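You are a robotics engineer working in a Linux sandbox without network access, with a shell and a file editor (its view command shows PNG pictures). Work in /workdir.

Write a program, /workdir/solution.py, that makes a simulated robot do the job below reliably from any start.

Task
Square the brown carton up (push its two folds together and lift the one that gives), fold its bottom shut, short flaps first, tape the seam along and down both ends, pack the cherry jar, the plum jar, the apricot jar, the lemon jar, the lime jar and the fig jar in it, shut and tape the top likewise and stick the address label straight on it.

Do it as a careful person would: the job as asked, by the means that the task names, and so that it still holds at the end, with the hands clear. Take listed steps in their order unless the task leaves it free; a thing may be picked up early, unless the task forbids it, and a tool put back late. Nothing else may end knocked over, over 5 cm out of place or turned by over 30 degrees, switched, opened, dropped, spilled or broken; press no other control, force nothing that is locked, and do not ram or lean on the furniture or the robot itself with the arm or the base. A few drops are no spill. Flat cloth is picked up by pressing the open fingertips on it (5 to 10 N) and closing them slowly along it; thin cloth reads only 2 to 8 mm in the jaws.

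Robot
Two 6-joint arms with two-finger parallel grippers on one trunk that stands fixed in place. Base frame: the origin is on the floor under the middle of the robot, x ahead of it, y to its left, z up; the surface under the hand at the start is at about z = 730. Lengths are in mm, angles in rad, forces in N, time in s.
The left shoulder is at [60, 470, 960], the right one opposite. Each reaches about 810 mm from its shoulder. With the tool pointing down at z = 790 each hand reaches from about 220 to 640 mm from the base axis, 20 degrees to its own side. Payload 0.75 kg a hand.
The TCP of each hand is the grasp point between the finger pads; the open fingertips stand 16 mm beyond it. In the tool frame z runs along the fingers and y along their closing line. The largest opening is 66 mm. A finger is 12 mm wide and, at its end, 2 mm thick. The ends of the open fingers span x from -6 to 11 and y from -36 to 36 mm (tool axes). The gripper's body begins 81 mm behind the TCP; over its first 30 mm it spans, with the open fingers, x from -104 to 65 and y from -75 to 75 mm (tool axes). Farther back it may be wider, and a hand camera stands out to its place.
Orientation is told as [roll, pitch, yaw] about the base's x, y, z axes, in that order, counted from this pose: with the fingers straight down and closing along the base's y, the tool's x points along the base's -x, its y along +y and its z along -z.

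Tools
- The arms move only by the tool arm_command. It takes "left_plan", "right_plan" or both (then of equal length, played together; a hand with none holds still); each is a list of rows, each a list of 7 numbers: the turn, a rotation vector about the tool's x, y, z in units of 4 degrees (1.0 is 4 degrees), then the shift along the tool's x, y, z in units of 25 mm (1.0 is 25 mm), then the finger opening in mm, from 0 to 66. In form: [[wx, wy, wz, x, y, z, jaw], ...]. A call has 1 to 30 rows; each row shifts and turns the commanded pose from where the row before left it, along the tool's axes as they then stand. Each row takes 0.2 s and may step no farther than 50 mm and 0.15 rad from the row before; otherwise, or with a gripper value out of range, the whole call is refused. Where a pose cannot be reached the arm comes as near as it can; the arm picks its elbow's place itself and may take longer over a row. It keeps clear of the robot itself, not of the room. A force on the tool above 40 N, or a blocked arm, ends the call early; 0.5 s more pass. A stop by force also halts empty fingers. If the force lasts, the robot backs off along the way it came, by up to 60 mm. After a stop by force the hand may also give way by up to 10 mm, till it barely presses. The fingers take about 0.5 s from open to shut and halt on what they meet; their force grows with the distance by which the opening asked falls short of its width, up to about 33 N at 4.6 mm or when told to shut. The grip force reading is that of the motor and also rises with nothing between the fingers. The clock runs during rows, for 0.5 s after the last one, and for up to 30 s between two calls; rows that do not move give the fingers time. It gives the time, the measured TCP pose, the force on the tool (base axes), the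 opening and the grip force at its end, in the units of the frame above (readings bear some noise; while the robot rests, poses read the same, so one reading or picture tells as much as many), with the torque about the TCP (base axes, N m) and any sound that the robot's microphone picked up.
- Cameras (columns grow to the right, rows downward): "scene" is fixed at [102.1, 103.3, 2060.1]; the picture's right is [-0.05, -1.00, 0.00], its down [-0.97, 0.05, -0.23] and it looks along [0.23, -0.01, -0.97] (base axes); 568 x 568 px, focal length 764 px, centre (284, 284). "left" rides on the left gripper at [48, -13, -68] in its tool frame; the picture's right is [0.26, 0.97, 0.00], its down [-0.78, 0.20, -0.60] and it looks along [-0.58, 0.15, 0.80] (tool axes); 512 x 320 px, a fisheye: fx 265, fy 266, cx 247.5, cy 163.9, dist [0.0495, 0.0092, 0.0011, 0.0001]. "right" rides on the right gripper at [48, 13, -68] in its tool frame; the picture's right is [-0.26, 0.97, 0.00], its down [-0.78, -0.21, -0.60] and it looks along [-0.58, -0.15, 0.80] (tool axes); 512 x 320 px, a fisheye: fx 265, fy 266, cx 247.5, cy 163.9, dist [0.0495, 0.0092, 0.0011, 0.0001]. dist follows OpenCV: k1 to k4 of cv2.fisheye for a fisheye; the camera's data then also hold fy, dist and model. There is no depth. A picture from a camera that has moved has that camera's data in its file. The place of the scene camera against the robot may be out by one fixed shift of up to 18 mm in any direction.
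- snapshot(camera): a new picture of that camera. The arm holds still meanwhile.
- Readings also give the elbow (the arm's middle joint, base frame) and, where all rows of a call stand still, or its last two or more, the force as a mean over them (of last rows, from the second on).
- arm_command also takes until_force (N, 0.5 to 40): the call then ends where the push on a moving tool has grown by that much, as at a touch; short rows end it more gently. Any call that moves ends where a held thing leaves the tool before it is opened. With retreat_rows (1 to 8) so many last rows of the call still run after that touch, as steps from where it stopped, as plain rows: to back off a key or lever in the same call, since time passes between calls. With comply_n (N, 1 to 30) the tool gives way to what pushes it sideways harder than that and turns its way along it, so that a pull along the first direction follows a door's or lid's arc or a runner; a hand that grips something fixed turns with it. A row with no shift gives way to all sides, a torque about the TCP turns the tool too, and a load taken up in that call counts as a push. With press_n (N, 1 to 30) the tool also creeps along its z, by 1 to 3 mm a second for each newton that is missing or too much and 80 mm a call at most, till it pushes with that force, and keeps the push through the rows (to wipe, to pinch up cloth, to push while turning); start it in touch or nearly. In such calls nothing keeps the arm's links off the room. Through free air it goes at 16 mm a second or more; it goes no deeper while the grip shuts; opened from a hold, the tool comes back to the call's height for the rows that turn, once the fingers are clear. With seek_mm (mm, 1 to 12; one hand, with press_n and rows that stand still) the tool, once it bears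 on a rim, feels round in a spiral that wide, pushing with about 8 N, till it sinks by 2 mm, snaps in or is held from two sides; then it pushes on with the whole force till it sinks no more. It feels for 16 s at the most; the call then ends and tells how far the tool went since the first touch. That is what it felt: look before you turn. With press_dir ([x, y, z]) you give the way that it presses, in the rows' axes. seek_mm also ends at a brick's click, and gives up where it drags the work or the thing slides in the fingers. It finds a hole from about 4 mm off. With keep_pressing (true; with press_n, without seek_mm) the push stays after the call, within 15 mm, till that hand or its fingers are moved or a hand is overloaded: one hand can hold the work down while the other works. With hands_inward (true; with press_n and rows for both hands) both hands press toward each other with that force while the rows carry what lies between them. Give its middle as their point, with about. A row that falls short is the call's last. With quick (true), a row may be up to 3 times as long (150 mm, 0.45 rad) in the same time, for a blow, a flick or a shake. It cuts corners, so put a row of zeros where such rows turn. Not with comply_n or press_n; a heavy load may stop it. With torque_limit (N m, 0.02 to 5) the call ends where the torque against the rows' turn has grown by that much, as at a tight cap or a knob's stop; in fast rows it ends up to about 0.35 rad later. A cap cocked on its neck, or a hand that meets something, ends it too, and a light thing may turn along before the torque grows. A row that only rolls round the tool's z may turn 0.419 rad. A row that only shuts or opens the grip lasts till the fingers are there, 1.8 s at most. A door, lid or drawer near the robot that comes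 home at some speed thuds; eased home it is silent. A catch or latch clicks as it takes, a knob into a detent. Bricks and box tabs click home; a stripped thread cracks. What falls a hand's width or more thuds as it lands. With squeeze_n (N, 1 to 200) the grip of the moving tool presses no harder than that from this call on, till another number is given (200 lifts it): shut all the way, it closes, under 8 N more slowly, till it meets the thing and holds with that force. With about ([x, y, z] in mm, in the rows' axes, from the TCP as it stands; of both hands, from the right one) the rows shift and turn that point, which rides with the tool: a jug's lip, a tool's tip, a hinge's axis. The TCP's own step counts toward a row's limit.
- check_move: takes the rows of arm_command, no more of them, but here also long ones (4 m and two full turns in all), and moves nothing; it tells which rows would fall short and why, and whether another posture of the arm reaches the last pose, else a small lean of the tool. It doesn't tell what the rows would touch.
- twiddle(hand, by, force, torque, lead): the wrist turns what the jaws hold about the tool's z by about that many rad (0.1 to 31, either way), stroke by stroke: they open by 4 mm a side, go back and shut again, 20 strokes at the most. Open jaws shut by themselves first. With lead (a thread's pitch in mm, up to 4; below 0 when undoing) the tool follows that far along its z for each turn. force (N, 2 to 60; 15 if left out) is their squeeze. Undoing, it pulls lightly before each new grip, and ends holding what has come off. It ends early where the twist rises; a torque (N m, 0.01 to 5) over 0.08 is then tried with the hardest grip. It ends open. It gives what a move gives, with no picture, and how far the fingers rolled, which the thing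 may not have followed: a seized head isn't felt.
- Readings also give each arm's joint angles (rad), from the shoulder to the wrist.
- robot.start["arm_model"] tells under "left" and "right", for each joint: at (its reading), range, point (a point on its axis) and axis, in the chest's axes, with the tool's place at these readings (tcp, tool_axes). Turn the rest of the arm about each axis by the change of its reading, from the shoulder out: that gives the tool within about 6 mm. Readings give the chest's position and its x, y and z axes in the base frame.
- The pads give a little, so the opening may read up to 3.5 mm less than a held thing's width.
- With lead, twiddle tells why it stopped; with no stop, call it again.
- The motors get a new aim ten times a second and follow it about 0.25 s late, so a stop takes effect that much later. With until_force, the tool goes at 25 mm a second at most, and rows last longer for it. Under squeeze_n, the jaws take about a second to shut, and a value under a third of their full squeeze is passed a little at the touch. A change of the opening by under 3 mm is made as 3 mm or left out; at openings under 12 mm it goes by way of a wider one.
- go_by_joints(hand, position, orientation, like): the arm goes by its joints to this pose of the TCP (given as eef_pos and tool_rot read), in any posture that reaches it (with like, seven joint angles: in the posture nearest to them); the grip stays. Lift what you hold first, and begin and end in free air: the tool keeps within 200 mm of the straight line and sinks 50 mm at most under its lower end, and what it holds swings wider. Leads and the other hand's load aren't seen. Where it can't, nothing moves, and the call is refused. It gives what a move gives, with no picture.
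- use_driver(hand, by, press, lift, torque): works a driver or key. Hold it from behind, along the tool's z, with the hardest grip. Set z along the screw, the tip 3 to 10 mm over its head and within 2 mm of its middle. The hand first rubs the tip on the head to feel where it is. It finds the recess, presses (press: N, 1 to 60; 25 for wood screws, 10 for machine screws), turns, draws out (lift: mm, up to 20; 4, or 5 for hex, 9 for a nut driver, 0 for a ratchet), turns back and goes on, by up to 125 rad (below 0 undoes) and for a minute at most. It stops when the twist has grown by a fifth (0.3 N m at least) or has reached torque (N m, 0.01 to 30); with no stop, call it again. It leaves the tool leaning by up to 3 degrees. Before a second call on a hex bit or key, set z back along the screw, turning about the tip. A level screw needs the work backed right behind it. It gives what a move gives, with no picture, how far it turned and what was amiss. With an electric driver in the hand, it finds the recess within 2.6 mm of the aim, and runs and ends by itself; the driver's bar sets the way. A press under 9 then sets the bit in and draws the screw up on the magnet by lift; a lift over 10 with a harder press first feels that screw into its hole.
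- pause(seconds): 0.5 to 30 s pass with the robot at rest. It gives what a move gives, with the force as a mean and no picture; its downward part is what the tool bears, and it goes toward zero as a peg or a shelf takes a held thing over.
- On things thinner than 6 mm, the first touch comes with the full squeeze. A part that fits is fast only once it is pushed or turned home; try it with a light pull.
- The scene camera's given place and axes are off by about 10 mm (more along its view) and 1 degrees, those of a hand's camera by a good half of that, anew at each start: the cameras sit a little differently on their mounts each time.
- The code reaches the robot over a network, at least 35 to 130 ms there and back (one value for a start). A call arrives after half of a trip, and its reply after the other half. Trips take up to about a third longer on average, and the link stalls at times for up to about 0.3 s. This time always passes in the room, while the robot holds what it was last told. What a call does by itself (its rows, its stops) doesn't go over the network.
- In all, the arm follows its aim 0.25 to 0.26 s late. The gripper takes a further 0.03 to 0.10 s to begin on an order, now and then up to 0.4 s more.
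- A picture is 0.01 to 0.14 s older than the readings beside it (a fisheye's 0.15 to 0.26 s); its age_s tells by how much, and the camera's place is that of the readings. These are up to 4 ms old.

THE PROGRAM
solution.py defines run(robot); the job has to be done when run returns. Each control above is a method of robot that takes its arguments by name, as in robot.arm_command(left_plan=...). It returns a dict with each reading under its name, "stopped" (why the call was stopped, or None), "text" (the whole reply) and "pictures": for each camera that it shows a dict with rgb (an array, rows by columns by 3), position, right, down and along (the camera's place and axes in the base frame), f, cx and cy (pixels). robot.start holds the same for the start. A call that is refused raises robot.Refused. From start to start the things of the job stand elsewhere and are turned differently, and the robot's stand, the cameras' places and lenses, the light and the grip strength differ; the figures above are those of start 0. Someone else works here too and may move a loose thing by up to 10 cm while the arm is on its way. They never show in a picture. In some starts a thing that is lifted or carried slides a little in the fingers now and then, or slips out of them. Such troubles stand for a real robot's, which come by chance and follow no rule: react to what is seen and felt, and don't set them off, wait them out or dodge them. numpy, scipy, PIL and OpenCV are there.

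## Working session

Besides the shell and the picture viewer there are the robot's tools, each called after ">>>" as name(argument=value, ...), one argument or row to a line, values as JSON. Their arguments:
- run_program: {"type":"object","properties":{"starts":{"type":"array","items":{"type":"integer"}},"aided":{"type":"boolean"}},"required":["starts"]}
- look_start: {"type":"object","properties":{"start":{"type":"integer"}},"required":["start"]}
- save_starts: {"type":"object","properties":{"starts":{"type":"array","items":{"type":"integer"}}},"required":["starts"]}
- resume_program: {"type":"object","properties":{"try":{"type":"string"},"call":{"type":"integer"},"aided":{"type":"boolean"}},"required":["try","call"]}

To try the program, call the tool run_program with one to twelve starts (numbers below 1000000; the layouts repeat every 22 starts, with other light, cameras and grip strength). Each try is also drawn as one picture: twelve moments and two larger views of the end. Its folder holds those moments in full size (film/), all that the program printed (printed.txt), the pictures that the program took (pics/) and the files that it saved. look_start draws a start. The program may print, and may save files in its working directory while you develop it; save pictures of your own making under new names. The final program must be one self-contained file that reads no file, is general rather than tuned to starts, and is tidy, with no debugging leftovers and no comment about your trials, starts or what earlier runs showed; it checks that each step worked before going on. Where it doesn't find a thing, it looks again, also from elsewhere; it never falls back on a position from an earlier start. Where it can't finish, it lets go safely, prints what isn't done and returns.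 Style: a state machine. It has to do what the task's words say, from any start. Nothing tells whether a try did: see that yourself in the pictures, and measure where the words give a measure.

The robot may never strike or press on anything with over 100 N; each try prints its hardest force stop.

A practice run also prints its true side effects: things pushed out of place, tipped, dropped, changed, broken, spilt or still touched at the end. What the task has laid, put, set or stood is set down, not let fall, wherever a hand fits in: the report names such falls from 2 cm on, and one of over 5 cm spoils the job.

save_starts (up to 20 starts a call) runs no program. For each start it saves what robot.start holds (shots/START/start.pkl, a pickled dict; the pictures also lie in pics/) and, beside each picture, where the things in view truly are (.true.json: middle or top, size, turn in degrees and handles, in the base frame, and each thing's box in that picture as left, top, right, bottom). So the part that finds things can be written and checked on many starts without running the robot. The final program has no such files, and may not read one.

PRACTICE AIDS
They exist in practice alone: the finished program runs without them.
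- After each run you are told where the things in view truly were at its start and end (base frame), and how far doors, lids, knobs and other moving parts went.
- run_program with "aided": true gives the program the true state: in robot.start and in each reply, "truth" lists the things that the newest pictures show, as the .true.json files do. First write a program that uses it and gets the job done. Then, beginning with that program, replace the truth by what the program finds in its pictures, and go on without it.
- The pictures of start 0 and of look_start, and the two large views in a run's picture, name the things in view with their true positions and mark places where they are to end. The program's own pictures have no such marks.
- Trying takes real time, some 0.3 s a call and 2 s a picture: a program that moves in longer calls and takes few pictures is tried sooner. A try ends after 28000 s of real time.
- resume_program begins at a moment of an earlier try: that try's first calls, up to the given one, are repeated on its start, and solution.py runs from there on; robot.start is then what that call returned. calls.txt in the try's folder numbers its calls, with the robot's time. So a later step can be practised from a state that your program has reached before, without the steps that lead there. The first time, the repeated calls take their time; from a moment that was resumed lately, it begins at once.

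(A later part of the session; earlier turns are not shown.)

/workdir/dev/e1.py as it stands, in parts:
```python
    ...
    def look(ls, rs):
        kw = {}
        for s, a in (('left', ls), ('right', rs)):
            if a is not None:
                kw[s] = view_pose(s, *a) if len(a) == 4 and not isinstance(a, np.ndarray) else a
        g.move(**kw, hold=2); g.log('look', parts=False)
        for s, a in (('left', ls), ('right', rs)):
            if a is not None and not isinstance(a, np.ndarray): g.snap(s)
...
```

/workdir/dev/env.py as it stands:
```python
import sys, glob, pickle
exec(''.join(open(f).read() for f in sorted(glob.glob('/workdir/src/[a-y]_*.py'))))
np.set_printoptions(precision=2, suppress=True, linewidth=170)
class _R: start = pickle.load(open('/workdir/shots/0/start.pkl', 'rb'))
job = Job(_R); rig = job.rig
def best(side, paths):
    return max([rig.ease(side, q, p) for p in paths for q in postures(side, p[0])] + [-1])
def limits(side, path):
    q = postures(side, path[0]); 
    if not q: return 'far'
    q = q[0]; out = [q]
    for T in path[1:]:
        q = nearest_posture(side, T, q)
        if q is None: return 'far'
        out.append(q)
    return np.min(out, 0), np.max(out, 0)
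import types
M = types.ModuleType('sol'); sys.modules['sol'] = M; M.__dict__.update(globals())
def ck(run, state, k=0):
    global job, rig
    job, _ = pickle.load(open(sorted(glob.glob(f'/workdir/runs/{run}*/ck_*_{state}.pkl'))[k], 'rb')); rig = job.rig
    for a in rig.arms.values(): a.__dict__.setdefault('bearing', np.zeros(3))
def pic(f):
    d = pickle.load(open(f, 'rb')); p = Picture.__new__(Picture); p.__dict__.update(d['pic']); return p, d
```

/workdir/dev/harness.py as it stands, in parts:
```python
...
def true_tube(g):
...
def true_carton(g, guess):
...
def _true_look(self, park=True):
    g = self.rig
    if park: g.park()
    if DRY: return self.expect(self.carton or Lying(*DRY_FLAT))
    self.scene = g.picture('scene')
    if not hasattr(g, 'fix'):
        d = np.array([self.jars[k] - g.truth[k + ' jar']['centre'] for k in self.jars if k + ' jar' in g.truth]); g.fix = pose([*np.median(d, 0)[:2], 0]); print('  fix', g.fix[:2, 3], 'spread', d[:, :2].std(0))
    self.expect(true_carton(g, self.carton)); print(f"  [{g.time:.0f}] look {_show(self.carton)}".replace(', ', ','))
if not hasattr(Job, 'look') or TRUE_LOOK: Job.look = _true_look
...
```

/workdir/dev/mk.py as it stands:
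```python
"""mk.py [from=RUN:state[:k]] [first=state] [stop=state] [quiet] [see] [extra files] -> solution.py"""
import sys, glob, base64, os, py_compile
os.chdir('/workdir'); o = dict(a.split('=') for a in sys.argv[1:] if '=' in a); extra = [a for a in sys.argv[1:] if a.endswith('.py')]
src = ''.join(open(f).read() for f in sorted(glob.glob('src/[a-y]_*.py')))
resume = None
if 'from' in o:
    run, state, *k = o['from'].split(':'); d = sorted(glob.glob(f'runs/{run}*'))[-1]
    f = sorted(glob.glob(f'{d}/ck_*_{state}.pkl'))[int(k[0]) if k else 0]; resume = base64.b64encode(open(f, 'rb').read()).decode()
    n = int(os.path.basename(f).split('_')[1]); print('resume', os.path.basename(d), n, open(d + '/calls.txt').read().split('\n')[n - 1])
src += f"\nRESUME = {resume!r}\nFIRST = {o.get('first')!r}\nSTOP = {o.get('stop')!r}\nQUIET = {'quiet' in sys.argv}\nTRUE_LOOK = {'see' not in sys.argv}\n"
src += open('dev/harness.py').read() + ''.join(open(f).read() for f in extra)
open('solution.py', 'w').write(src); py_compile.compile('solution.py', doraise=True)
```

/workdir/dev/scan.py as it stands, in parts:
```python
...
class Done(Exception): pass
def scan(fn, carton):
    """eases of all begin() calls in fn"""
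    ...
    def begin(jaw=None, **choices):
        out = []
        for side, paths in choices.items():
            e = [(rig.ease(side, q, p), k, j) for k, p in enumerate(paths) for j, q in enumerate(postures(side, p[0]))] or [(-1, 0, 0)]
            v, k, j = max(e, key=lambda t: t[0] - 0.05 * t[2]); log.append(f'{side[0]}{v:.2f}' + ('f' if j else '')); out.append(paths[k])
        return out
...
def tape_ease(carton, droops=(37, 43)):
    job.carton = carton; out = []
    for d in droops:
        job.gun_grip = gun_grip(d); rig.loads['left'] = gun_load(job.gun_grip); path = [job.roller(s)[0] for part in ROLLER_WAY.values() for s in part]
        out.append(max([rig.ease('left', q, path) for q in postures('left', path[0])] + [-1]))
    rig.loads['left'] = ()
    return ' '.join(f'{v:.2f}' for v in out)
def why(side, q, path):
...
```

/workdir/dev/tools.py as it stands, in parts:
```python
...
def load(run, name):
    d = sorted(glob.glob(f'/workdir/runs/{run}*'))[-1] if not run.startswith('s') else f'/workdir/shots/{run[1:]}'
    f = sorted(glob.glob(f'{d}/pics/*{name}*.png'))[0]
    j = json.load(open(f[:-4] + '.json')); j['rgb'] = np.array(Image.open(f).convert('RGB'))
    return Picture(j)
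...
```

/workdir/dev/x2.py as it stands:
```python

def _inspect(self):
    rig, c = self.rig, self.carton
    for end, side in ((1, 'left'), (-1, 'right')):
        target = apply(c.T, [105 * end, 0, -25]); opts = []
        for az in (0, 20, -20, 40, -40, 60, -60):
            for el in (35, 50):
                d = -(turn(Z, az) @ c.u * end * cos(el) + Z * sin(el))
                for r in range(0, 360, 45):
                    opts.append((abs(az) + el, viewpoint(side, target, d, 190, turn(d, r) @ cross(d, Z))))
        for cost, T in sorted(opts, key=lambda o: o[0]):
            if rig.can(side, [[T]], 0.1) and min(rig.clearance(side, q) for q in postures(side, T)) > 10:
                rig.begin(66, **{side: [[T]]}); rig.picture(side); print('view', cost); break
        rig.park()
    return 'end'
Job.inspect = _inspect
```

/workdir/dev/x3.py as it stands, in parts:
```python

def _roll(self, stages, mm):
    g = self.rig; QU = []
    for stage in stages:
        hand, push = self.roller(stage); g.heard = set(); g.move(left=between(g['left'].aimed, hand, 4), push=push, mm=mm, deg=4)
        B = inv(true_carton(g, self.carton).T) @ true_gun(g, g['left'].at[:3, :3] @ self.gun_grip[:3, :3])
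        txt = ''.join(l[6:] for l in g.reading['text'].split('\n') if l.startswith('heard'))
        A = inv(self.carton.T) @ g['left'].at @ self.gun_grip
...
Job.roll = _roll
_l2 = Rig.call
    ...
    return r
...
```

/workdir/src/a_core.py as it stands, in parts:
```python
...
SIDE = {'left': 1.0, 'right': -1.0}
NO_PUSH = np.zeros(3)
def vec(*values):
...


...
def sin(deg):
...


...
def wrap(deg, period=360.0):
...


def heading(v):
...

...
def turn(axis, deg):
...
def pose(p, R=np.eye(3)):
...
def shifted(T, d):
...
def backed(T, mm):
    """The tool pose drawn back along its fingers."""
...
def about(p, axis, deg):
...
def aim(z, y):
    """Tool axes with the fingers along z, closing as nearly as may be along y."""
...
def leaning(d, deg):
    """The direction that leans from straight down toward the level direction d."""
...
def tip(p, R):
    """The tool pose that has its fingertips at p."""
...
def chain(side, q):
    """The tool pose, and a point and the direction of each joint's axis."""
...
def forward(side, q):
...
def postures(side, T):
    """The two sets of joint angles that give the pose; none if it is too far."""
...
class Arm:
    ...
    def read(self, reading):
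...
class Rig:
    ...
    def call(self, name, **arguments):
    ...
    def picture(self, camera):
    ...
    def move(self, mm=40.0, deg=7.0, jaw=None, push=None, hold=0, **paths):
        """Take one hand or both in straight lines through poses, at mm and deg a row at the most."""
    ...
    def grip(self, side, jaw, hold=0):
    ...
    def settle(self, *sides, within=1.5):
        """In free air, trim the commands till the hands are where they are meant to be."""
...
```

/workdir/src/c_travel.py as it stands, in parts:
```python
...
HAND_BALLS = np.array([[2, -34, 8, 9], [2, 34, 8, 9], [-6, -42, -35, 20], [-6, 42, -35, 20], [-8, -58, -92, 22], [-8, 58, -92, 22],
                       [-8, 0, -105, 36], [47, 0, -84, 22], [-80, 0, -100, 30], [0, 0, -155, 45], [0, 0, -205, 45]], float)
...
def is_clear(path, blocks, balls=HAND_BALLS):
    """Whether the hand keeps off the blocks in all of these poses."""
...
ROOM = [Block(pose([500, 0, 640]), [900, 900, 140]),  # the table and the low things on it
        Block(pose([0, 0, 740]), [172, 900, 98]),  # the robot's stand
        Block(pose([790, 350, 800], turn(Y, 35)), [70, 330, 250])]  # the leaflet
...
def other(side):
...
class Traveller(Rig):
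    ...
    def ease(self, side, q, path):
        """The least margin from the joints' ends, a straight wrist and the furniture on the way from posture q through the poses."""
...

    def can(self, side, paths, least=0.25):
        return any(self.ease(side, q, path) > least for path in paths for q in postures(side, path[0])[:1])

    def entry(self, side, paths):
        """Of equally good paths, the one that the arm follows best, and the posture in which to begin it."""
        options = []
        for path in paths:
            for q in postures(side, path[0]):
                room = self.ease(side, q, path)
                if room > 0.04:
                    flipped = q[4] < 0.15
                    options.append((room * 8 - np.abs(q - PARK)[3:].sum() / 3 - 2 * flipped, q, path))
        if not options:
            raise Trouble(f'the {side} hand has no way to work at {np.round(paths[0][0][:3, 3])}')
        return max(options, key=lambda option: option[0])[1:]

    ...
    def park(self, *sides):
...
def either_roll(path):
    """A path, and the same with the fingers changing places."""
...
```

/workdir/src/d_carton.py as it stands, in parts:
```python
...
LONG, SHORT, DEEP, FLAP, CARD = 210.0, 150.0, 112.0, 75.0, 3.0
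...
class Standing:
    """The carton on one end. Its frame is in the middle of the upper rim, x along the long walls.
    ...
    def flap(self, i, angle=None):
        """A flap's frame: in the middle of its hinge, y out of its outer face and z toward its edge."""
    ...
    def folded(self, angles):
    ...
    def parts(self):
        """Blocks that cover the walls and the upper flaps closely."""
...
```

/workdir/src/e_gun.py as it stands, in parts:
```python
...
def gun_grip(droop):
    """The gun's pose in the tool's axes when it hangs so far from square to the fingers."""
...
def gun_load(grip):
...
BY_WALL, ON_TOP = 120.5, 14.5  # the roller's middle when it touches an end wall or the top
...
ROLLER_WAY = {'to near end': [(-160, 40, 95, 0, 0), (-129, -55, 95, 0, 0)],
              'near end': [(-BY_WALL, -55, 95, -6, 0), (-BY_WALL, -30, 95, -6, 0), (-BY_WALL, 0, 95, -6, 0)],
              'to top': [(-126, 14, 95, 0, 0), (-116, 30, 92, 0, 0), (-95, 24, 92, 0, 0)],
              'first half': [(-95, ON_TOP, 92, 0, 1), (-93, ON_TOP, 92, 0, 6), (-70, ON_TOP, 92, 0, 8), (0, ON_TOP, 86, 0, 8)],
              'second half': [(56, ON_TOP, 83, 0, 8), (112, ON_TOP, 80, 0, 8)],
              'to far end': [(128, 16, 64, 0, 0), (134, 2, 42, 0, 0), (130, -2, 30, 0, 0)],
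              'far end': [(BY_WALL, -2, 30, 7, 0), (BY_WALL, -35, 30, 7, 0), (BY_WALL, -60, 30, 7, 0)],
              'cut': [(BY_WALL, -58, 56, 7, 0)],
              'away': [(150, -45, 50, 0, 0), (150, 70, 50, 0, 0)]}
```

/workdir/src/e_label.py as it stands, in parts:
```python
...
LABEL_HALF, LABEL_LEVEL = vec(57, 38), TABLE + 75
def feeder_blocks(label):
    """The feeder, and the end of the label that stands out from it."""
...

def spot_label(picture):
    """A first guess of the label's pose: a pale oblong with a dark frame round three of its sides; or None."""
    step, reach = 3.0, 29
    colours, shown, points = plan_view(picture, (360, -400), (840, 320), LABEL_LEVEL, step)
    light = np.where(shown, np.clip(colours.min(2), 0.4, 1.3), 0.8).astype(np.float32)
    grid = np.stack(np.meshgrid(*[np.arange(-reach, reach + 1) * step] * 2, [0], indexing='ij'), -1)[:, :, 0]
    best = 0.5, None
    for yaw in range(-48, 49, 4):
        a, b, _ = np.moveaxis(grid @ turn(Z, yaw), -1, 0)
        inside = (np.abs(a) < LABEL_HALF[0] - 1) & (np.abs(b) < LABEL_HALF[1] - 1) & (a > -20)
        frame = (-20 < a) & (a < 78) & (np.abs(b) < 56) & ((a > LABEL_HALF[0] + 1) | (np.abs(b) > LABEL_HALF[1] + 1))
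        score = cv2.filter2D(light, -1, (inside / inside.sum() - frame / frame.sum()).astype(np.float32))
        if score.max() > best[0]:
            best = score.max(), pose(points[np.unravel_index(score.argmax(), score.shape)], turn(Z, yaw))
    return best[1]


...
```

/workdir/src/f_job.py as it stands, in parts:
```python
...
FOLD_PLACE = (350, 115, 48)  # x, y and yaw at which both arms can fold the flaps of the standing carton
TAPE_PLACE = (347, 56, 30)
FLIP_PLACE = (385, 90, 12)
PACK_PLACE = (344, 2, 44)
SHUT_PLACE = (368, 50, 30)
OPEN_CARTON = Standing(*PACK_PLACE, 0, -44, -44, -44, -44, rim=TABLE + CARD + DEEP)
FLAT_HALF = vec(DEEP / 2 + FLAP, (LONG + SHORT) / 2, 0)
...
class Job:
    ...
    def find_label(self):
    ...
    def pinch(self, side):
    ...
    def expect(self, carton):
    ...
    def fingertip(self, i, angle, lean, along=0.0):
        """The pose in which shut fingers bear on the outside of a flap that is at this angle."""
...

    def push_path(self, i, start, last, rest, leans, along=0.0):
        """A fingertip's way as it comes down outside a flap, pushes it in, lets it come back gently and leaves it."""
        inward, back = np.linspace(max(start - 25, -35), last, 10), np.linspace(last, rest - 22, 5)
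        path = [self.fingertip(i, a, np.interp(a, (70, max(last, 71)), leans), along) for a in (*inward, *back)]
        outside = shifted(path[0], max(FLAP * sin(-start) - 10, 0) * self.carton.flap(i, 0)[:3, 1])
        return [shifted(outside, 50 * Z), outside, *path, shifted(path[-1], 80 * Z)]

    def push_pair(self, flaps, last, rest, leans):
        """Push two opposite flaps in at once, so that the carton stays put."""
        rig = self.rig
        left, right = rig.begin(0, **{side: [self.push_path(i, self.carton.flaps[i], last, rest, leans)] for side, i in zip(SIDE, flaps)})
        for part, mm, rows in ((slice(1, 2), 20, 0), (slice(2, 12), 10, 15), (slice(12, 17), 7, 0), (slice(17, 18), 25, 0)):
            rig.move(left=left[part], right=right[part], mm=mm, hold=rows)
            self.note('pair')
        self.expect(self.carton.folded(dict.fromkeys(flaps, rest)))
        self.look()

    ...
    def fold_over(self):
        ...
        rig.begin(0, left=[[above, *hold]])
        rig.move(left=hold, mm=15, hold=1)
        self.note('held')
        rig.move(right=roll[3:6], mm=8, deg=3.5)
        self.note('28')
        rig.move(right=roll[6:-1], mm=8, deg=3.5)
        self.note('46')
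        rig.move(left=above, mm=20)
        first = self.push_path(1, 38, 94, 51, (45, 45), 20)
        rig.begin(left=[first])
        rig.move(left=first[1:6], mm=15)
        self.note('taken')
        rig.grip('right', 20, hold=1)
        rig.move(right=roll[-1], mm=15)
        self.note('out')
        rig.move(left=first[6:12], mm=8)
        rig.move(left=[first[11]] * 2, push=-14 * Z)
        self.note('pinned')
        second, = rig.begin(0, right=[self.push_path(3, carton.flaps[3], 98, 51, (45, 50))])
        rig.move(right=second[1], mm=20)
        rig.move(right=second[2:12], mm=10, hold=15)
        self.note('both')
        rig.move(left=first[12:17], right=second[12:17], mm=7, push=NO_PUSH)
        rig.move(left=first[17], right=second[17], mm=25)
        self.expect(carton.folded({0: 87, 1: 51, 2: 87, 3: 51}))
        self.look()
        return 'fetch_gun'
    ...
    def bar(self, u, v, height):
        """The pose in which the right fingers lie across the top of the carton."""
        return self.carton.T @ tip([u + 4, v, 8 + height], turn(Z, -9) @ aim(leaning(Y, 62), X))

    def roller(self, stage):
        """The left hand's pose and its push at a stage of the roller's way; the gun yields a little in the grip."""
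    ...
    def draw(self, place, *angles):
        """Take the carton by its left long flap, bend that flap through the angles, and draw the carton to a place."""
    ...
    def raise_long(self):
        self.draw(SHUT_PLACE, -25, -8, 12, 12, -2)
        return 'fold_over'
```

```bash
cd /workdir; tail -8 runs/088_start0/calls.txt; head -20 runs/088_start0/printed.txt; grep -n "note:" runs/088_start0/printed.txt | tail -3; cat > /tmp/t1.py <<'E'
exec(open('/workdir/dev/scan.py').read())
ck('088','tape')
print(rig['left'].offset)
for f in sorted(glob.glob('/workdir/runs/088*/p_*.pkl'))[-4:]:
    p,d=pic(f); print(f[-16:], d['q']['left']-rig['left'].offset, forward('left',d['q']['left'])[:3,3], chain('left',d['q']['left'])[1][2:4].ravel())
for st in ROLLER_WAY['to far end']+ROLLER_WAY['far end']+ROLLER_WAY['cut']:
    print(st, postures('left',job.roller(st)[0])[0]-rig['left'].offset)
E
python3 /tmp/t1.py
```

```text
703 1223.1 s pause
704 1223.2 s snapshot
705 1224.7 s arm_command
706 1225.5 s arm_command
707 1226.3 s arm_command
708 1227.2 s arm_command
709 1228.6 s arm_command
710 1228.7 s snapshot
raise_long @590
  [1027] pinched L e[-1,-2,-2] 1d F[-3,7,2] g2 S[352,6,42,0,78,-39,79,-42] t[-0.0,-0.0,843.44]
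  [1040] look S[369,47,28,0,78,-5,79,-42] t[0.0,0.01,843.65]
fold_over @601
  [1052] caged R e[4,0,0] 0d F[-1,3,2] g10 S[368,46,28,0,78,-5,89,-42] t[0.0,0.0,843.43]
  [1062] held L e[4,-1,5] 0d F[2,1,4] g0 R e[4,-1,-2] 0d F[0,2,2] g10 S[369,46,28,0,103,-5,91,-42] t[-0.0,0.0,843.18]
  [1064] 28 L e[3,-1,4] 0d F[1,0,4] g0 R e[0,0,0] 0d F[0,9,-3] g10 S[369,46,28,0,104,18,92,-42] t[-0.0,0.0,843.18]
  [1066] 46 L e[2,-2,4] 0d F[1,-1,4] g0 R e[1,0,5] 1d F[-2,-1,10] g10 S[369,46,28,0,104,36,91,-42] t[-0.0,0.0,843.18]
  [1076] taken L e[3,2,1] 1d F[-6,7,5] g0 R e[3,-1,5] 1d F[-2,2,12] g10 S[369,45,28,0,86,39,95,-42] t[-0.0,-0.01,843.63]
  [1079] out L e[2,-1,2] 1d F[-5,5,4] g0 R e[3,-1,3] 1d F[1,6,-3] g20 S[369,39,29,0,85,36,86,-42] t[-0.0,-0.01,843.27]
  [1082] pinned L e[4,-3,9] 1d F[-3,1,24] g0 R e[3,-1,3] 1d F[1,4,-3] g20 S[369,39,29,0,90,90,90,-42] t[-0.0,0.0,843.31]
  [1104] both L e[4,-4,9] 1d F[-2,1,22] g0 R e[1,4,15] 1d F[0,0,12] g0 S[370,39,29,0,90,90,90,90] t[0.0,0.0,843.32]
  [1112] look S[369,47,28,0,87,51,87,51]
fetch_gun @638
  gun [576, 462, 759] 5
  gun [576, 462, 759] 5
  [1145] pinched L e[-2,3,-1] 1d F[-2,1,3] g22 S[369,47,28,0,87,51,87,51]
  grip [141, 35, 115] [-1, -7, 1]
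aim_gun @657
  grip [137, 35, 113] [-1, -7, 1]
[-0.01 -0.01  0.01  0.01  0.   -0.11]
0/p_674_left.pkl [ 1.38  0.26  1.77 -0.76  0.39  0.98] [220.88 -49.81 970.47] [  86.71  340.4  1235.85  141.     77.01 1102.89]
0/p_686_left.pkl [ 1.26  0.15  1.65 -0.27  0.54  0.46] [ 256.63  -32.55 1041.73] [  92.99  371.55 1247.78  185.73   94.72 1178.76]
0/p_704_left.pkl [ 0.22  1.19  0.34  1.17  1.55 -0.23] [613.77 162.42 954.89] [ 353.6   407.26 1018.84  646.76  344.62 1030.49]
/p_710_scene.pkl [ 0.23  1.22  0.43  1.23  1.55 -0.27] [605.57 157.22 917.91] [ 355.21  405.37 1007.69  647.33  341.42  983.68]
(128, 16, 64, 0, 0) [ 0.4   0.49  1.22  0.91  1.09 -0.67]
(134, 2, 42, 0, 0) [ 0.25  0.86  0.81  1.12  1.4  -0.5 ]
(130, -2, 30, 0, 0) [ 0.21  1.11  0.52  1.23  1.53 -0.32]
(120.5, -2, 30, 7, 0) [ 0.22  1.06  0.62  1.25  1.51 -0.35]
(120.5, -35, 30, 7, 0) [ 0.22  1.1   0.66  1.26  1.49 -0.42]
(120.5, -60, 30, 7, 0) [ 0.22  1.14  0.67  1.26  1.48 -0.47]
(120.5, -58, 56, 7, 0) [ 0.34  0.67  1.24  1.09  1.12 -0.79]
```

View /workdir/runs/088_start0/film.png

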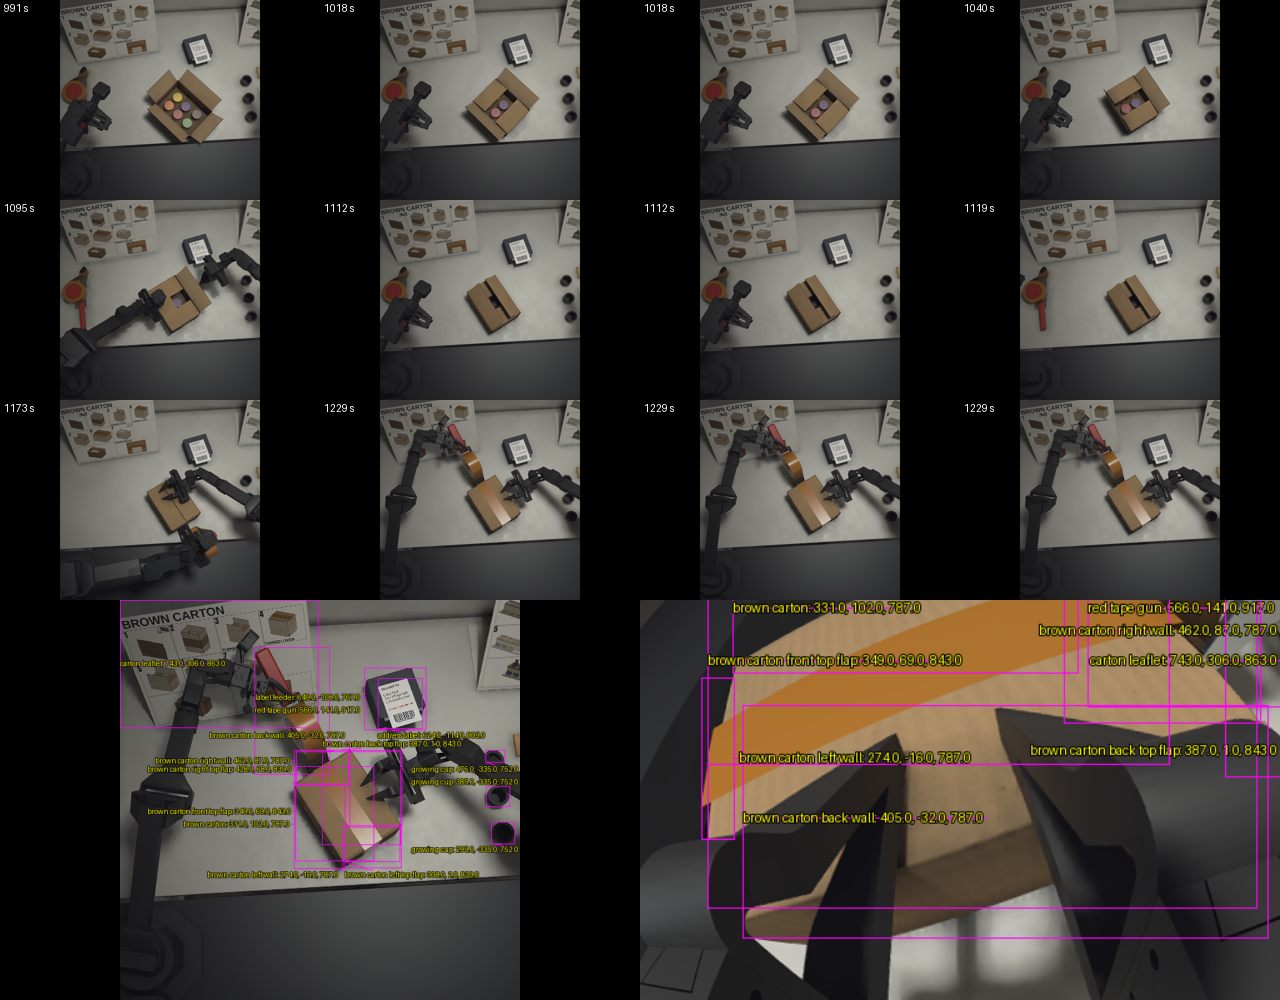

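```bash
cd /workdir; sed -i "s/(134, 2, 42, 0, 0), (130, -2, 30, 0, 0)/(132, 4, 46, 0, 0), (128, 0, 36, 0, 0)/; s/(BY_WALL, -2, 30, 7, 0), (BY_WALL, -35, 30, 7, 0), (BY_WALL, -60, 30, 7, 0)/(BY_WALL, 0, 36, 7, 0), (BY_WALL, -35, 36, 7, 0), (BY_WALL, -60, 36, 7, 0)/; s/(150, -45, 50, 0, 0), (150, 70, 50, 0, 0)/(145, -45, 54, 0, 0), (145, 70, 54, 0, 0)/" src/e_gun.py
cat > /tmp/t1.py <<'E'
exec(open('/workdir/dev/scan.py').read())
ck('087','aim_gun')
job.gun_grip=gun_grip(42); rig.loads['left']=gun_load(job.gun_grip)
def row(c):
    job.carton=c; st=[s for part in ROLLER_WAY.values() for s in part]
    path=[job.roller(s)[0] for s in st]; qs=[postures('left',T) for T in path]
    if not all(qs): return 'far'
    q=np.array([k[0] for k in qs]); w=why('left',q[0],path)
    b=[]
    for ask,u in ((-9,50),(-20,50),(-30,50)):
        P=[c.T@tip([uu,v,8+h],turn(Z,ask)@aim(leaning(Y,62),X)) for uu,v,h in ((u,38,85),(u,38,55),(u,24,0),(u,-50,18),(0,-50,0))]
        b.append(best('right',[P]))
    return f"q2 {q[:5,2].min():.2f} {q[14:,2].min():.2f} {w} bar {np.round(b,2)}"
for rim in (845,917):
  for p in [(355,60,33),(355,60,38),(355,80,38),(345,60,42),(345,80,42),(355,40,38),(365,70,35),(340,60,35)]: print(rim,p,row(Standing(*p,0,87,53,87,51,rim=rim)))
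E
python3 /tmp/t1.py
```

```text
845 (355, 60, 33) q2 1.56 1.17 stand=0.08 bar [0.18 0.31 0.35]
845 (355, 60, 38) q2 1.45 1.33 stand=0.12 bar [0.11 0.26 0.35]
845 (355, 80, 38) q2 1.55 1.36 stand=0.12 bar [-0.04  0.2   0.31]
845 (345, 60, 42) q2 1.36 1.50 stand=0.11 bar [0.08 0.25 0.35]
845 (345, 80, 42) q2 1.46 1.52 stand=0.11 bar [-1.    0.19  0.3 ]
845 (355, 40, 38) q2 1.35 1.31 stand=0.12 bar [0.18 0.32 0.35]
845 (365, 70, 35) q2 1.56 1.19 stand=0.14 bar [0.07 0.24 0.34]
845 (340, 60, 35) q2 1.52 1.32 stand=0.05 bar [0.2  0.33 0.35]
917 (355, 60, 33) q2 1.34 0.89  bar [0.29 0.35 0.35]
917 (355, 60, 38) q2 1.22 1.09  bar [-0.01  0.35  0.35]
917 (355, 80, 38) q2 1.32 1.12  bar [-1.    0.31  0.35]
917 (345, 60, 42) q2 1.11 1.28  bar [-1.    0.35  0.35]
917 (345, 80, 42) q2 1.23 1.30  bar [-1.    0.29  0.35]
917 (355, 40, 38) q2 1.10 1.06  bar [0.29 0.35 0.35]
917 (365, 70, 35) q2 1.33 0.92  bar [-1.    0.35  0.35]
917 (340, 60, 35) q2 1.29 1.07  bar [0.31 0.35 0.35]
```

```bash
cd /workdir; python3 - <<'E'
s=open('src/f_job.py').read()
s=s.replace("SHUT_PLACE = (368, 50, 30)\n","").replace("TAPE_PLACE = (347, 56, 30)","TAPE_PLACE = (355, 58, 35)").replace("SHUT_PLACE","TAPE_PLACE")
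s=s.replace("tip([u + 4, v, 8 + height], turn(Z, -9) @","tip([u + 10, v, 8 + height], turn(Z, -15) @")
s=s.replace('''        left, right = rig.begin(0, **{side: [self.push_path(i, self.carton.flaps[i], last, rest, leans)] for side, i in zip(SIDE, flaps)})
''','''        left, right = rig.begin(0, **{side: self.push_paths(side, i, self.carton.flaps[i], last, rest, leans) for side, i in zip(SIDE, flaps)})
''')
s=s.replace('''    def push_path(self, i, start, last, rest, leans, along=0.0):
        """A fingertip's way as it comes down outside a flap, pushes it in, lets it come back gently and leaves it."""
        inward, back = np.linspace(max(start - 25, -35), last, 10), np.linspace(last, rest - 22, 5)
        path = [self.fingertip(i, a, np.interp(a, (70, max(last, 71)), leans), along) for a in (*inward, *back)]
        outside = shifted(path[0], max(FLAP * sin(-start) - 10, 0) * self.carton.flap(i, 0)[:3, 1])
        return [shifted(outside, 50 * Z), outside, *path, shifted(path[-1], 80 * Z)]
''','''    def push_paths(self, side, i, start, last, rest, leans, along=0.0):
        """A fingertip's ways as it comes down outside a flap, pushes it in, lets it come back gently and leaves it."""
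        angles, paths = (*np.linspace(max(start - 25, -35), last, 10), *np.linspace(last, rest - 22, 5)), []
        for steeper in (0, 10, 20):
            path = [self.fingertip(i, a, np.interp(a, (70, last), leans) - steeper, along) for a in angles]
            outside = shifted(path[0], max(FLAP * sin(-start) - 10, 0) * self.carton.flap(i, 0)[:3, 1])
            paths.append([shifted(outside, 50 * Z), outside, *path, shifted(path[-1], 80 * Z)])
        return self.rig.prefer(side, paths)
''')
s=s.replace('''        first = self.push_path(1, 38, 94, 51, (45, 45), 20)
        rig.begin(left=[first])
''','''        first, = rig.begin(left=self.push_paths('left', 1, 38, 94, 51, (45, 45), 20))
''').replace("right=[self.push_path(3, carton.flaps[3], 98, 51, (45, 50))]","right=self.push_paths('right', 3, carton.flaps[3], 98, 51, (45, 50))")
open('src/f_job.py','w').write(s)
s=open('src/c_travel.py').read()
s=s.replace('''    def entry(self, side, paths):''','''    def prefer(self, side, paths):
        """The first of the paths that the arm follows with ease; all of them if there is no such one."""
        return next(([path] for path in paths if self.can(side, [path], 0.2)), paths)

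    def entry(self, side, paths):''')
open('src/c_travel.py','w').write(s)
s=open('src/e_gun.py').read()
s=s.replace("(0, ON_TOP, 86, 0, 8)]","(-10, ON_TOP, 86, 0, 8)]").replace("(56, ON_TOP, 83, 0, 8), (112, ON_TOP, 80, 0, 8)]","(50, ON_TOP, 83, 0, 8), (102, ON_TOP, 80, 0, 8)]").replace("[(128, 16, 64, 0, 0),","[(112, 24, 76, 0, 0), (128, 20, 62, 0, 0),")
open('src/e_gun.py','w').write(s)
E
cat > /tmp/t1.py <<'E'
exec(open('/workdir/dev/scan.py').read())
ck('087','fetch_gun')
for d in ((0,0,0),(3,5,6),(0,-8,-5),(10,0,-4),(-10,0,4),(10,10,6)):
    c=Standing(*(np.array(TAPE_PLACE)+d),0,87,53,87,51,rim=845); b=Standing(*(np.array(TAPE_PLACE)+d),0,85,31,85,31,rim=917)
    print(d,tape_ease(c),scan(job.hold_shut,c),'|',scan(job.fold_over,c.folded({0:78,1:-3,2:78,3:-43})),'||',tape_ease(b),scan(job.hold_shut,b),scan(job.press_long,b),scan(job.fold_last,b.folded({1:0})),scan(job.flip,b))
c=Standing(352,5,42,0,78,-42,78,-44,rim=845); print(scan(job.raise_long,c))
E
timeout 500 python3 /tmp/t1.py
```

```text
(0, 0, 0) 0.09 0.10 r0.20 | r0.13f l0.35 l0.26 r0.31 || 0.35 0.35 r0.31 l0.35 r0.24 r0.35f l0.09f r0.10 l0.35f r0.30
(3, 5, 6) 0.15 0.16 r0.08 | r0.17f l0.35 l0.25 r0.19 || 0.35 0.35 r-1.00 l0.35 r-1.00 r0.35f l0.09f r-0.10 l0.35f r0.30
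(0, -8, -5) 0.06 0.08 r0.28 | r0.12f l0.35 l0.35 r0.35 || 0.35 0.29 r0.35 l0.35 r0.35 r0.31 l0.17f r0.21 l0.35f r0.30
(10, 0, -4) 0.10 0.10 r0.22 | r0.17f l0.35 l0.35 r0.33 || 0.35 0.27 r0.33 l0.35 r0.34 r0.35f l0.21f r0.15 l0.35f r0.30
(-10, 0, 4) 0.09 0.09 r0.18 | r0.11f l0.35 l0.23 r0.28 || 0.35 0.35 r0.29 l0.35 r0.11 r0.35f l0.09f r0.05 l0.35f r0.30
(10, 10, 6) 0.19 0.20 r0.02 | r0.22f l0.35 l0.24 r-0.01 || 0.35 0.35 r-1.00 l0.35 r-1.00 r0.35f l0.09f r-0.20 l0.35f r0.30
l0.34
```

```bash
cd /workdir; python3 - <<'E'
s=open('src/f_job.py').read()
s=s.replace("TAPE_PLACE = (355, 58, 35)","TAPE_PLACE = (347, 55, 30)").replace("PACK_PLACE = (344, 2, 44)\n","PACK_PLACE = (344, 2, 44)\nSHUT_PLACE = (360, 54, 35)\n").replace("self.draw(TAPE_PLACE","self.draw(SHUT_PLACE")
s+='''
    # ------------------------------------------------------------ the label

    def label_place(self, side):
        """Where the label belongs: on the long flap at the side of the hand that brings it."""
        return self.carton.T @ pose([0, 34 * SIDE[side], 1])

    def label_ways(self):
        """The ways to take the label and lay it on: how well the arm follows, the hand, and its hold."""
        blocks, ways = [self.carton.parts[0], feeder_blocks(self.label)[0], ROOM[2]], []
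        for side in SIDE:
            for hold in label_holds(side):
                paths = peel_path(self.label, hold), lay_path(self.label_place(side), hold)
                if is_clear(paths[0], blocks, HAND_BALLS[2:]):
                    ways.append((min(self.rig.best(side, path) for path in paths), side, hold))
        return ways

    def fetch_label(self):
        rig = self.rig
        self.find_label()
        _, side, hold = max(self.label_ways(), key=lambda way: way[0])
        path, = rig.begin(24, **{side: [peel_path(self.label, hold)]})
        rig.move(**{side: path[1]}, mm=20)
        rig.settle(side)
        rig.picture(side)
        rig.move(**{side: path[2]}, mm=8, hold=1)
        self.pinch(side)
        rig.picture(side)
        rig.move(**{side: path[3]}, mm=6)
        self.note('peeling')
        rig.picture('scene')
        rig.move(**{side: path[4:]}, mm=8)
        self.note('peeled')
        rig.picture(side)
        rig.picture('scene')
        self.label_hand = side, hold
        return 'lay_label'

    def wipe(self, place, along, height):
        """The pose in which open fingertips, leaning so that they glide, bear on the label."""
        return place @ tip([along, 0, height], aim(leaning(-X, 25), -Y))

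    def lay_label(self):
        rig, (side, hold) = self.rig, self.label_hand
        place, presser = self.label_place(side), other(side)
        path, = rig.begin(**{side: [lay_path(place, hold)]})
        rig.picture('scene')
        rig.move(**{side: path[1:-1]}, mm=8, hold=1)
        self.note('laid')
        rig.picture('scene')
        wipe = [self.wipe(place, along, height) for along, height in ((48, 70), (48, 12), (48, 2), (10, 2), (-52, 2), (-52, 70))]
        wipe, = rig.begin(40, **{presser: either_roll(wipe)})
        rig.move(**{presser: wipe[1]}, mm=15)
        rig.move(**{presser: [wipe[2]] * 2}, mm=5, push=-8 * Z)
        rig.move(**{presser: wipe[3]}, mm=8)
        self.note('pressed')
        rig.picture(presser)
        rig.grip(side, 14, hold=1)
        rig.move(**{side: path[-1]}, mm=8)
        self.note('let go')
        rig.picture(presser)
        rig.park(side)
        rig.move(**{presser: wipe[4]}, mm=8)
        rig.move(**{presser: wipe[5]}, mm=15, push=NO_PUSH)
        rig.picture(presser)
        self.look()
        return 'end'
'''
open('src/f_job.py','w').write(s)
s=open('src/e_label.py').read()
s=s.replace('''def spot_label(picture):''','''LABEL_TILT, LABEL_PINCH = 22, vec(-40, 0, 0)


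def label_holds(side):
    """Poses, in the label's frame, in which a hand pinches the free end from its own side."""
    return [tip(LABEL_PINCH, turn(Y, LABEL_TILT) @ turn(Z, -SIDE[side] * swing) @ aim(X, up * Z)) for swing in range(0, 76, 15) for up in (1, -1)]


def peel_path(label, hold):
    before = backed(hold, 35)
    return [label @ T for T in (shifted(before, 70 * Z), before, hold, shifted(hold, vec(-8, 0, 25)), shifted(hold, vec(0, 0, 110)))]


def lay_path(place, hold):
    """The far end of the label meets the carton first; the hand comes down about that end, and draws out."""
    arc = [about(LABEL_HALF[0] * X, Y, a) @ about(LABEL_PINCH, Y, -a) @ hold for a in (40, 22, 12, 4)]
    return [place @ T for T in (*arc, shifted(arc[-1], vec(-45, 0, 10)))]


def spot_label(picture):''')
open('src/e_label.py','w').write(s)
s=open('src/c_travel.py').read()
s=s.replace('''    def can(self, side, paths, least=0.25):''','''    def best(self, side, path):
        return max((self.ease(side, q, path) for q in postures(side, path[0])), default=-1)

    def can(self, side, paths, least=0.25):''')
open('src/c_travel.py','w').write(s)
E
cat dev/layouts.py; cat > /tmp/t1.py <<'E'
exec(open('/workdir/dev/scan.py').read())
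import json
ck('087','fetch_gun')
job.carton=Standing(*SHUT_PLACE,0,90,90,90,90,rim=845)
for s in range(22):
    ts=[t for f in glob.glob(f'/workdir/shots/{s}/pics/*.true.json') for t in (lambda d: d if isinstance(d,list) else d.get('things',d))(json.load(open(f))) if t['name']=='address label']
    if not ts: print(s,'none'); continue
    t=ts[0]; job.label=pose(t.get('centre',t.get('middle')),turn(Z,wrap(t['yaw']+90,180)))
    w=job.label_ways()
    def nm(x):
        k=[i for i,h in enumerate(label_holds(x[1])) if np.allclose(h,x[2])][0]; return f'{x[1][0]}{k//2*15}{"+-"[k%2]}:{x[0]:.2f}'
    print(s,np.round(job.label[:2,3]),round(heading(job.label[:3,0])),[nm(x) for x in sorted(w,key=lambda x:-x[0])[:6]])
E
timeout 500 python3 /tmp/t1.py
```

```text
import json,glob,numpy as np,math
from PIL import Image,ImageDraw
def true_things(st): return {t['name'].replace('brown carton ',''):t for c in ('left','right','scene') for t in json.load(open(f'/workdir/shots/{st%22}/pics/000_{c}.true.json'))['things']}
def flat(st):
    t=true_things(st)['inside']; yaw=t['yaw']+90; a=np.array([math.cos(math.radians(yaw)),math.sin(math.radians(yaw))]); b=np.array([-a[1],a[0]])
    return np.array(t['top'][:2])+50*a-75*b,yaw,a,b
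if __name__=='__main__':
    W=Image.new('RGB',(6*300,4*230),'white'); s=0.3
    for st in range(22):
        im=Image.new('RGB',(296,226),(235,235,235)); d=ImageDraw.Draw(im); P=lambda p:((680-p[1])*s,(800-p[0])*s)
        c,yaw,a,b=flat(st); T=true_things(st)
        d.polygon([P(c+i*131*a+j*180*b) for i,j in((1,1),(1,-1),(-1,-1),(-1,1))],fill=(190,140,90))
        for k,t in T.items():
            if 'jar' in k: x,y=P(t['centre']); d.ellipse([x-24*s,y-24*s,x+24*s,y+24*s],fill='red'); d.text((x-4,y-5),k[:2],fill='black')
            if 'label' in k: x,y=P(t['centre']); d.rectangle([x-60*s,y-75*s,x+60*s,y+45*s],outline='black')
            if 'gun' in k: x,y=P(t['centre']); d.ellipse([x-60*s,y-60*s,x+60*s,y+60*s],outline='blue')
        for x in(200,400,600): d.line([P((x,680)),P((x,-300))],fill=(150,150,255))
        for y in(-200,0,200,400): d.line([P((800,y)),P((100,y))],fill=(150,150,255) if y else 'green')
        d.text((2,2),f'{st} c{c.round().astype(int).tolist()} yaw{yaw}',fill='black')
        W.paste(im,(300*(st%6),230*(st//6)))
    W.save('v/a.png')
0 [ 624. -114.] 14 ['r15+:0.35', 'r30+:0.35', 'r30-:0.35', 'r45+:0.32', 'r45-:0.32', 'r15-:0.29']
1 [ 583. -122.] 0 ['r15+:0.35', 'r30+:0.35', 'r30-:0.35', 'r45+:0.35', 'r45-:0.35', 'r60+:0.35']
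2 [ 610. -110.] 0 ['r15+:0.35', 'r30+:0.35', 'r30-:0.35', 'r45+:0.35', 'r45-:0.35', 'r60+:0.29']
3 [ 626. -113.] 19 ['r15+:0.35', 'r30+:0.35', 'r30-:0.35', 'r45+:0.29', 'r45-:0.29', 'r15-:0.29']
4 [647. -99.] -6 ['r30+:0.34', 'r30-:0.34', 'r45+:0.32', 'r45-:0.32', 'r15+:0.30', 'r15-:0.29']
5 [ 622. -117.] -20 ['r45+:0.35', 'r45-:0.35', 'r30+:0.35', 'r30-:0.35', 'r60+:0.32', 'r60-:0.32']
6 [ 610. -110.] 0 ['r15+:0.35', 'r30+:0.35', 'r30-:0.35', 'r45+:0.35', 'r45-:0.35', 'r60+:0.29']
7 [ 629. -173.] 9 ['r15+:0.35', 'r30+:0.35', 'r30-:0.35', 'r45+:0.35', 'r45-:0.35', 'r15-:0.29']
8 [ 602. -122.] 2 ['r15+:0.35', 'r30+:0.35', 'r30-:0.35', 'r45+:0.35', 'r45-:0.35', 'r60+:0.31']
9 [ 549. -195.] 12 ['r15+:0.35', 'r30+:0.35', 'r30-:0.35', 'r45+:0.35', 'r45-:0.35', 'r60+:0.35']
10 [ 610. -110.] 0 ['r15+:0.35', 'r30+:0.35', 'r30-:0.35', 'r45+:0.35', 'r45-:0.35', 'r60+:0.29']
11 [ 625. -188.] 3 ['r15+:0.35', 'r30+:0.35', 'r30-:0.35', 'r45+:0.35', 'r45-:0.35', 'r60+:0.30']
12 [ 610. -110.] 0 ['r15+:0.35', 'r30+:0.35', 'r30-:0.35', 'r45+:0.35', 'r45-:0.35', 'r60+:0.29']
13 [ 634. -125.] -17 ['r30+:0.35', 'r30-:0.35', 'r45+:0.35', 'r45-:0.35', 'r60+:0.31', 'r60-:0.31']
14 [640. -84.] 9 ['r15+:0.35', 'r30+:0.35', 'r30-:0.35', 'r15-:0.29', 'r45+:0.28', 'r45-:0.28']
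15 [ 623. -150.] -15 ['r15+:0.35', 'r30+:0.35', 'r30-:0.35', 'r45+:0.35', 'r45-:0.35', 'r60+:0.34']
16 [ 580. -158.] 3 ['r15+:0.35', 'r30+:0.35', 'r30-:0.35', 'r45+:0.35', 'r45-:0.35', 'r60+:0.35']
17 [571. -32.] 0 ['r30+:0.35', 'r45+:0.35', 'r45-:0.35', 'r60+:0.29', 'r60-:0.29', 'r75+:0.18']
18 [ 610. -110.] 0 ['r15+:0.35', 'r30+:0.35', 'r30-:0.35', 'r45+:0.35', 'r45-:0.35', 'r60+:0.29']
19 [ 610. -110.] 0 ['r15+:0.35', 'r30+:0.35', 'r30-:0.35', 'r45+:0.35', 'r45-:0.35', 'r60+:0.29']
20 [ 610. -110.] 0 ['r15+:0.35', 'r30+:0.35', 'r30-:0.35', 'r45+:0.35', 'r45-:0.35', 'r60+:0.29']
21 [639.  68.] -19 ['r75+:-0.09', 'l30-:-0.12', 'l45+:-0.12', 'l60+:-0.16', 'l45-:-0.17', 'l60-:-0.22']
```

```bash
cd /workdir; sed -i 's/for swing in range(0, 76, 15) for up/for swing in (30, 15, 45, 60, 75, 0) for up/' src/e_label.py; cat > dev/x8.py <<'E'

_rg = Job.return_gun
def _rg2(self):
    r = _rg(self); _inspect(self); return r
Job.return_gun = _rg2
E
python3 - <<'E'
s=open('/workdir/dev/harness.py').read()
s=s.replace("    self.expect(true_carton(g, self.carton)); print(","""    keep = g.truth
    if true_tube(g) is None:
        for c in ('right', 'left'):
            g.call('snapshot', camera=c)
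            if true_tube(g) is not None: break
    self.expect(true_carton(g, self.carton)); print(""")
open('/workdir/dev/harness.py','w').write(s)
E
python3 dev/mk.py from=086:raise_long dev/x2.py dev/x8.py dev/x3.py
```

```text
resume 086_start0 590 590 1017.8 s snapshot
```

>>> resume_program(
  try="086_start0",
  call=590,
  aided=true,
)

```text
start 0: the program ran to its end; ended at 1344 s after 190 calls; force stops 0; side effects: none; picture: runs/089_start0/film.png
truly, at the start (base frame, mm): cherry jar middle [352.0, -91.0, 753.0], turned 42.0 degrees; brown carton inside top [357.0, 255.0, 808.0], turned -90.0 degrees; plum jar middle [296.0, -181.0, 753.0], turned 144.0 degrees; apricot jar middle [512.0, -121.0, 753.0], turned -179.0 degrees; lemon jar middle [577.0, 97.0, 753.0], turned -28.0 degrees; lime jar middle [504.0, -38.0, 753.0], turned -81.0 degrees; fig jar middle [438.0, -191.0, 753.0], turned 176.0 degrees; address label middle [624.0, -114.0, 805.0], turned -76.0 degrees; brown carton back wall middle [406.0, 105.0, 741.0], turned to 178.0 degrees (shut 90.0, open 0.0); brown carton back bottom flap middle [312.0, 105.0, 741.0], turned to 0.0 degrees (shut 90.0, open 0.0); brown carton right wall middle [406.0, 75.0, 734.0], turned to 2.0 degrees (shut 90.0, open 0.0); brown carton right bottom flap middle [316.0, 75.0, 734.0], turned to -0.0 degrees (shut 90.0, open 0.0); brown carton back top flap middle [500.0, 105.0, 741.0], turned to 0.0 degrees (shut 90.0, open 0.0); brown carton left wall middle [407.0, 285.0, 738.0], turned to 2.0 degrees (shut 90.0, open 0.0); brown carton front bottom flap middle [313.0, 255.0, 732.0], turned to 0.0 degrees (shut 90.0, open 0.0); brown carton left bottom flap middle [317.0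, 285.0, 738.0], turned to 0.0 degrees (shut 90.0, open 0.0)
truly, at the end (base frame, mm): brown carton middle [275.0, 72.0, 787.0], turned 31.0 degrees; address label middle [332.0, -27.0, 845.0], turned -60.0 degrees; growing cup middle [295.0, -335.0, 752.0], turned -90.0 degrees; chives name plate middle [280.0, -435.0, 754.0], turned -90.0 degrees; growing cup middle [385.0, -335.0, 752.0], turned -90.0 degrees; thyme name plate middle [280.0, -510.0, 754.0], turned -90.0 degrees; label rack middle [280.0, -510.0, 738.0], turned -90.0 degrees; growing cup middle [475.0, -335.0, 752.0], turned -90.0 degrees; brown carton front top flap middle [294.0, 39.0, 843.0], turned to 90.2 degrees (shut 90.0, open 0.0); brown carton right top flap middle [373.0, 42.0, 839.0], turned to 89.9 degrees (shut 90.0, open 0.0); brown carton left top flap middle [256.0, -29.0, 839.0], turned to 89.9 degrees (shut 90.0, open 0.0); brown carton back top flap middle [335.0, -27.0, 843.0], turned to 90.2 degrees (shut 90.0, open 0.0); red tape gun middle [429.0, 502.0, 759.0], turned 8.0 degrees; basil name plate middle [280.0, -585.0, 754.0], turned -90.0 degrees; planter trough middle [396.0, -540.0, 761.0], turned -90.0 degrees; brown carton back wall middle [354.0, -60.0, 787.0], turned to 90.2 degrees (shut 90.0, open 0.0)
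truly, parts that move: brown carton back wall turns from 90 (shut) to 0 (open) degrees: 178 at the start, 90.2 to 178 on the way, 90.2 at the end; brown carton back bottom flap turns from 90 (shut) to 0 (open) degrees: 0 at the start, 0 to 90.1 on the way, 90 at the end; brown carton right wall turns from 90 (shut) to 0 (open) degrees: 2 at the start, 2 to 89.8 on the way, 89.8 at the end; brown carton right bottom flap turns from 90 (shut) to 0 (open) degrees: -0 at the start, -0 to 89.7 on the way, 89.7 at the end; brown carton back top flap turns from 90 (shut) to 0 (open) degrees: 0 at the start, -42.3 to 90.3 on the way, 90.2 at the end; brown carton left wall turns from 90 (shut) to 0 (open) degrees: 2 at the start, 2 to 89.8 on the way, 89.8 at the end; brown carton front bottom flap turns from 90 (shut) to 0 (open) degrees: 0 at the start, 0 to 90.1 on the way, 90.1 at the end; brown carton left bottom flap turns from 90 (shut) to 0 (open) degrees: 0 at the start, 0 to 89.7 on the way, 89.7 at the end
] g22.0 rip
   [-120,0,95] -> [-119,-2,-3] h95 ax[0,0] rigid[-111,1,-1] g22.0 rip
   [-126,14,95] -> [-132,0,9] h92 ax[0,0] rigid[-123,2,10] g22.0
   [-116,30,92] -> [-123,-4,27] h90 ax[0,-1] rigid[-115,0,28] g22.0
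   [-95,24,92] -> [-100,-1,19] h90 ax[0,0] rigid[-93,2,20] g22.0
  grip [137, 28, 113] [1, -6, -1]
   [-95,24,92] -> [-94,0,26] h93 ax[0,0] rigid[-96,1,26] g22.0
   [-95,14,92] -> [-91,-2,15] h93 ax[0,0] rigid[-93,-1,14] g22.0
   [-93,14,92] -> [-90,-1,12] h93 ax[0,0] rigid[-94,1,11] g22.0 rip
   [-70,14,92] -> [-67,-1,12] h93 ax[0,0] rigid[-74,0,10] g21.6 rip
   [-10,14,86] -> [-4,1,11] h88 ax[0,0] rigid[-9,2,10] g22.0 rip,rip
   [50,14,83] -> [57,1,11] h85 ax[0,0] rigid[51,2,10] g22.0 rip,rip
   [102,14,80] -> [122,4,1] h84 ax[0,1] rigid[110,8,1] g22.0 rip
   [112,24,76] -> [127,-1,24] h79 ax[0,-1] rigid[117,3,23] g21.6
   [128,20,62] -> [144,0,15] h66 ax[-1,0] rigid[134,2,17] g21.6
   [132,4,46] -> [148,0,-5] h50 ax[-1,0] rigid[137,4,0] g21.6
   [128,0,36] -> [144,0,-13] h41 ax[-1,1] rigid[133,3,-6] g21.6
  grip [132, 38, 115] [-1, -7, 1]
   [128,0,36] -> [134,4,-6] h37 ax[0,1] rigid[134,2,-6] g21.6
   [120,0,36] -> [113,0,5] h33 ax[0,0] rigid[111,-2,7] g22.0
   [120,-35,36] -> [114,-2,4] h30 ax[0,0] rigid[114,-13,2] g22.0
   [120,-60,36] -> [113,-1,5] h22 ax[0,1] rigid[124,-17,-14] g22.8
   [120,-58,56] -> [114,-1,5] h48 ax[0,0] rigid[120,-21,-2] g22.0
   [145,-45,54] -> [144,18,-40] h53 ax[3,5] rigid[143,1,-43] g21.6 snap,rip,snap
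   [145,70,54] -> [144,19,67] h52 ax[4,5] rigid[143,1,63] g21.6
  [1237] look S[361,39,33,0,90,90,90,90] t[-0.0,0.0,842.93]
return_gun @713
  [1252] down L e[0,1,1] 1d F[-4,0,2] g22 S[361,40,34,0,90,90,90,90] t[-0.0,0.0,843.04] roller[418,243,-87] h179 ax[1,57]
  [1262] look S[361,40,33,0,90,90,90,90] t[-0.0,0.0,842.95]
view 35
view 35
fetch_label @734
  [1300] pinched R e[3,2,9] 1d F[-10,-8,8] g0 S[360,39,33,0,90,90,90,90] t[-0.0,0.0,842.97]
  [1303] peeling R e[-1,-1,-1] 1d F[5,1,-4] g0 S[360,39,33,0,90,90,90,90] t[-0.0,0.0,842.97]
  [1307] peeled R e[0,0,-1] 0d F[1,0,-3] g0 S[360,39,33,0,90,90,90,90] t[-0.0,0.0,842.97]
lay_label @754
  [1314] laid R e[1,0,3] 0d F[1,-1,6] g0 S[360,39,33,0,90,90,90,90] t[-0.0,0.0,842.97]
  [1324] pressed L e[19,12,0] 2d F[12,0,12] g40 R e[1,-1,3] 1d F[-1,-5,6] g0 S[360,39,34,0,90,90,90,90] t[0.0,0.0,842.96]
  [1328] let go L e[9,5,0] 1d F[6,-1,6] g40 R e[1,1,1] 1d F[3,3,-4] g14 S[360,39,34,0,90,90,90,90] t[0.0,0.0,842.96]
  [1344] look S[316,9,31,0,90,90,90,90] t[0.0,0.0,842.97]
```

```bash
cd /workdir; ls runs/089_start0/pics | grep png | tail -14 | tr '\n' ' '; python3 - <<'E'
from PIL import Image, ImageDraw
import glob,os
fs=sorted(glob.glob('/workdir/runs/089_start0/pics/*.png'))[-14:]
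W=Image.new('RGB',(4*400,4*250))
for k,f in enumerate(fs):
    im=Image.open(f).convert('RGB').point(lambda v:255*(v/255)**0.7)
    im=im.crop((200,60,520,260+0)).resize((400,250)) if 'scene' in f and k<8 else im.crop((200,190,520,390)).resize((400,250)) if 'scene' in f else im.resize((400,250))
    ImageDraw.Draw(im).text((3,3),os.path.basename(f),fill=(255,255,0)); W.paste(im,(400*(k%4),250*(k//4)))
W.save('/workdir/v/a.png')
E
```

```text
799_scene.png 805_left.png 811_right.png 822_right.png 826_right.png 828_scene.png 831_right.png 832_scene.png 836_scene.png 838_scene.png 847_left.png 851_left.png 856_left.png 858_scene.png 
```

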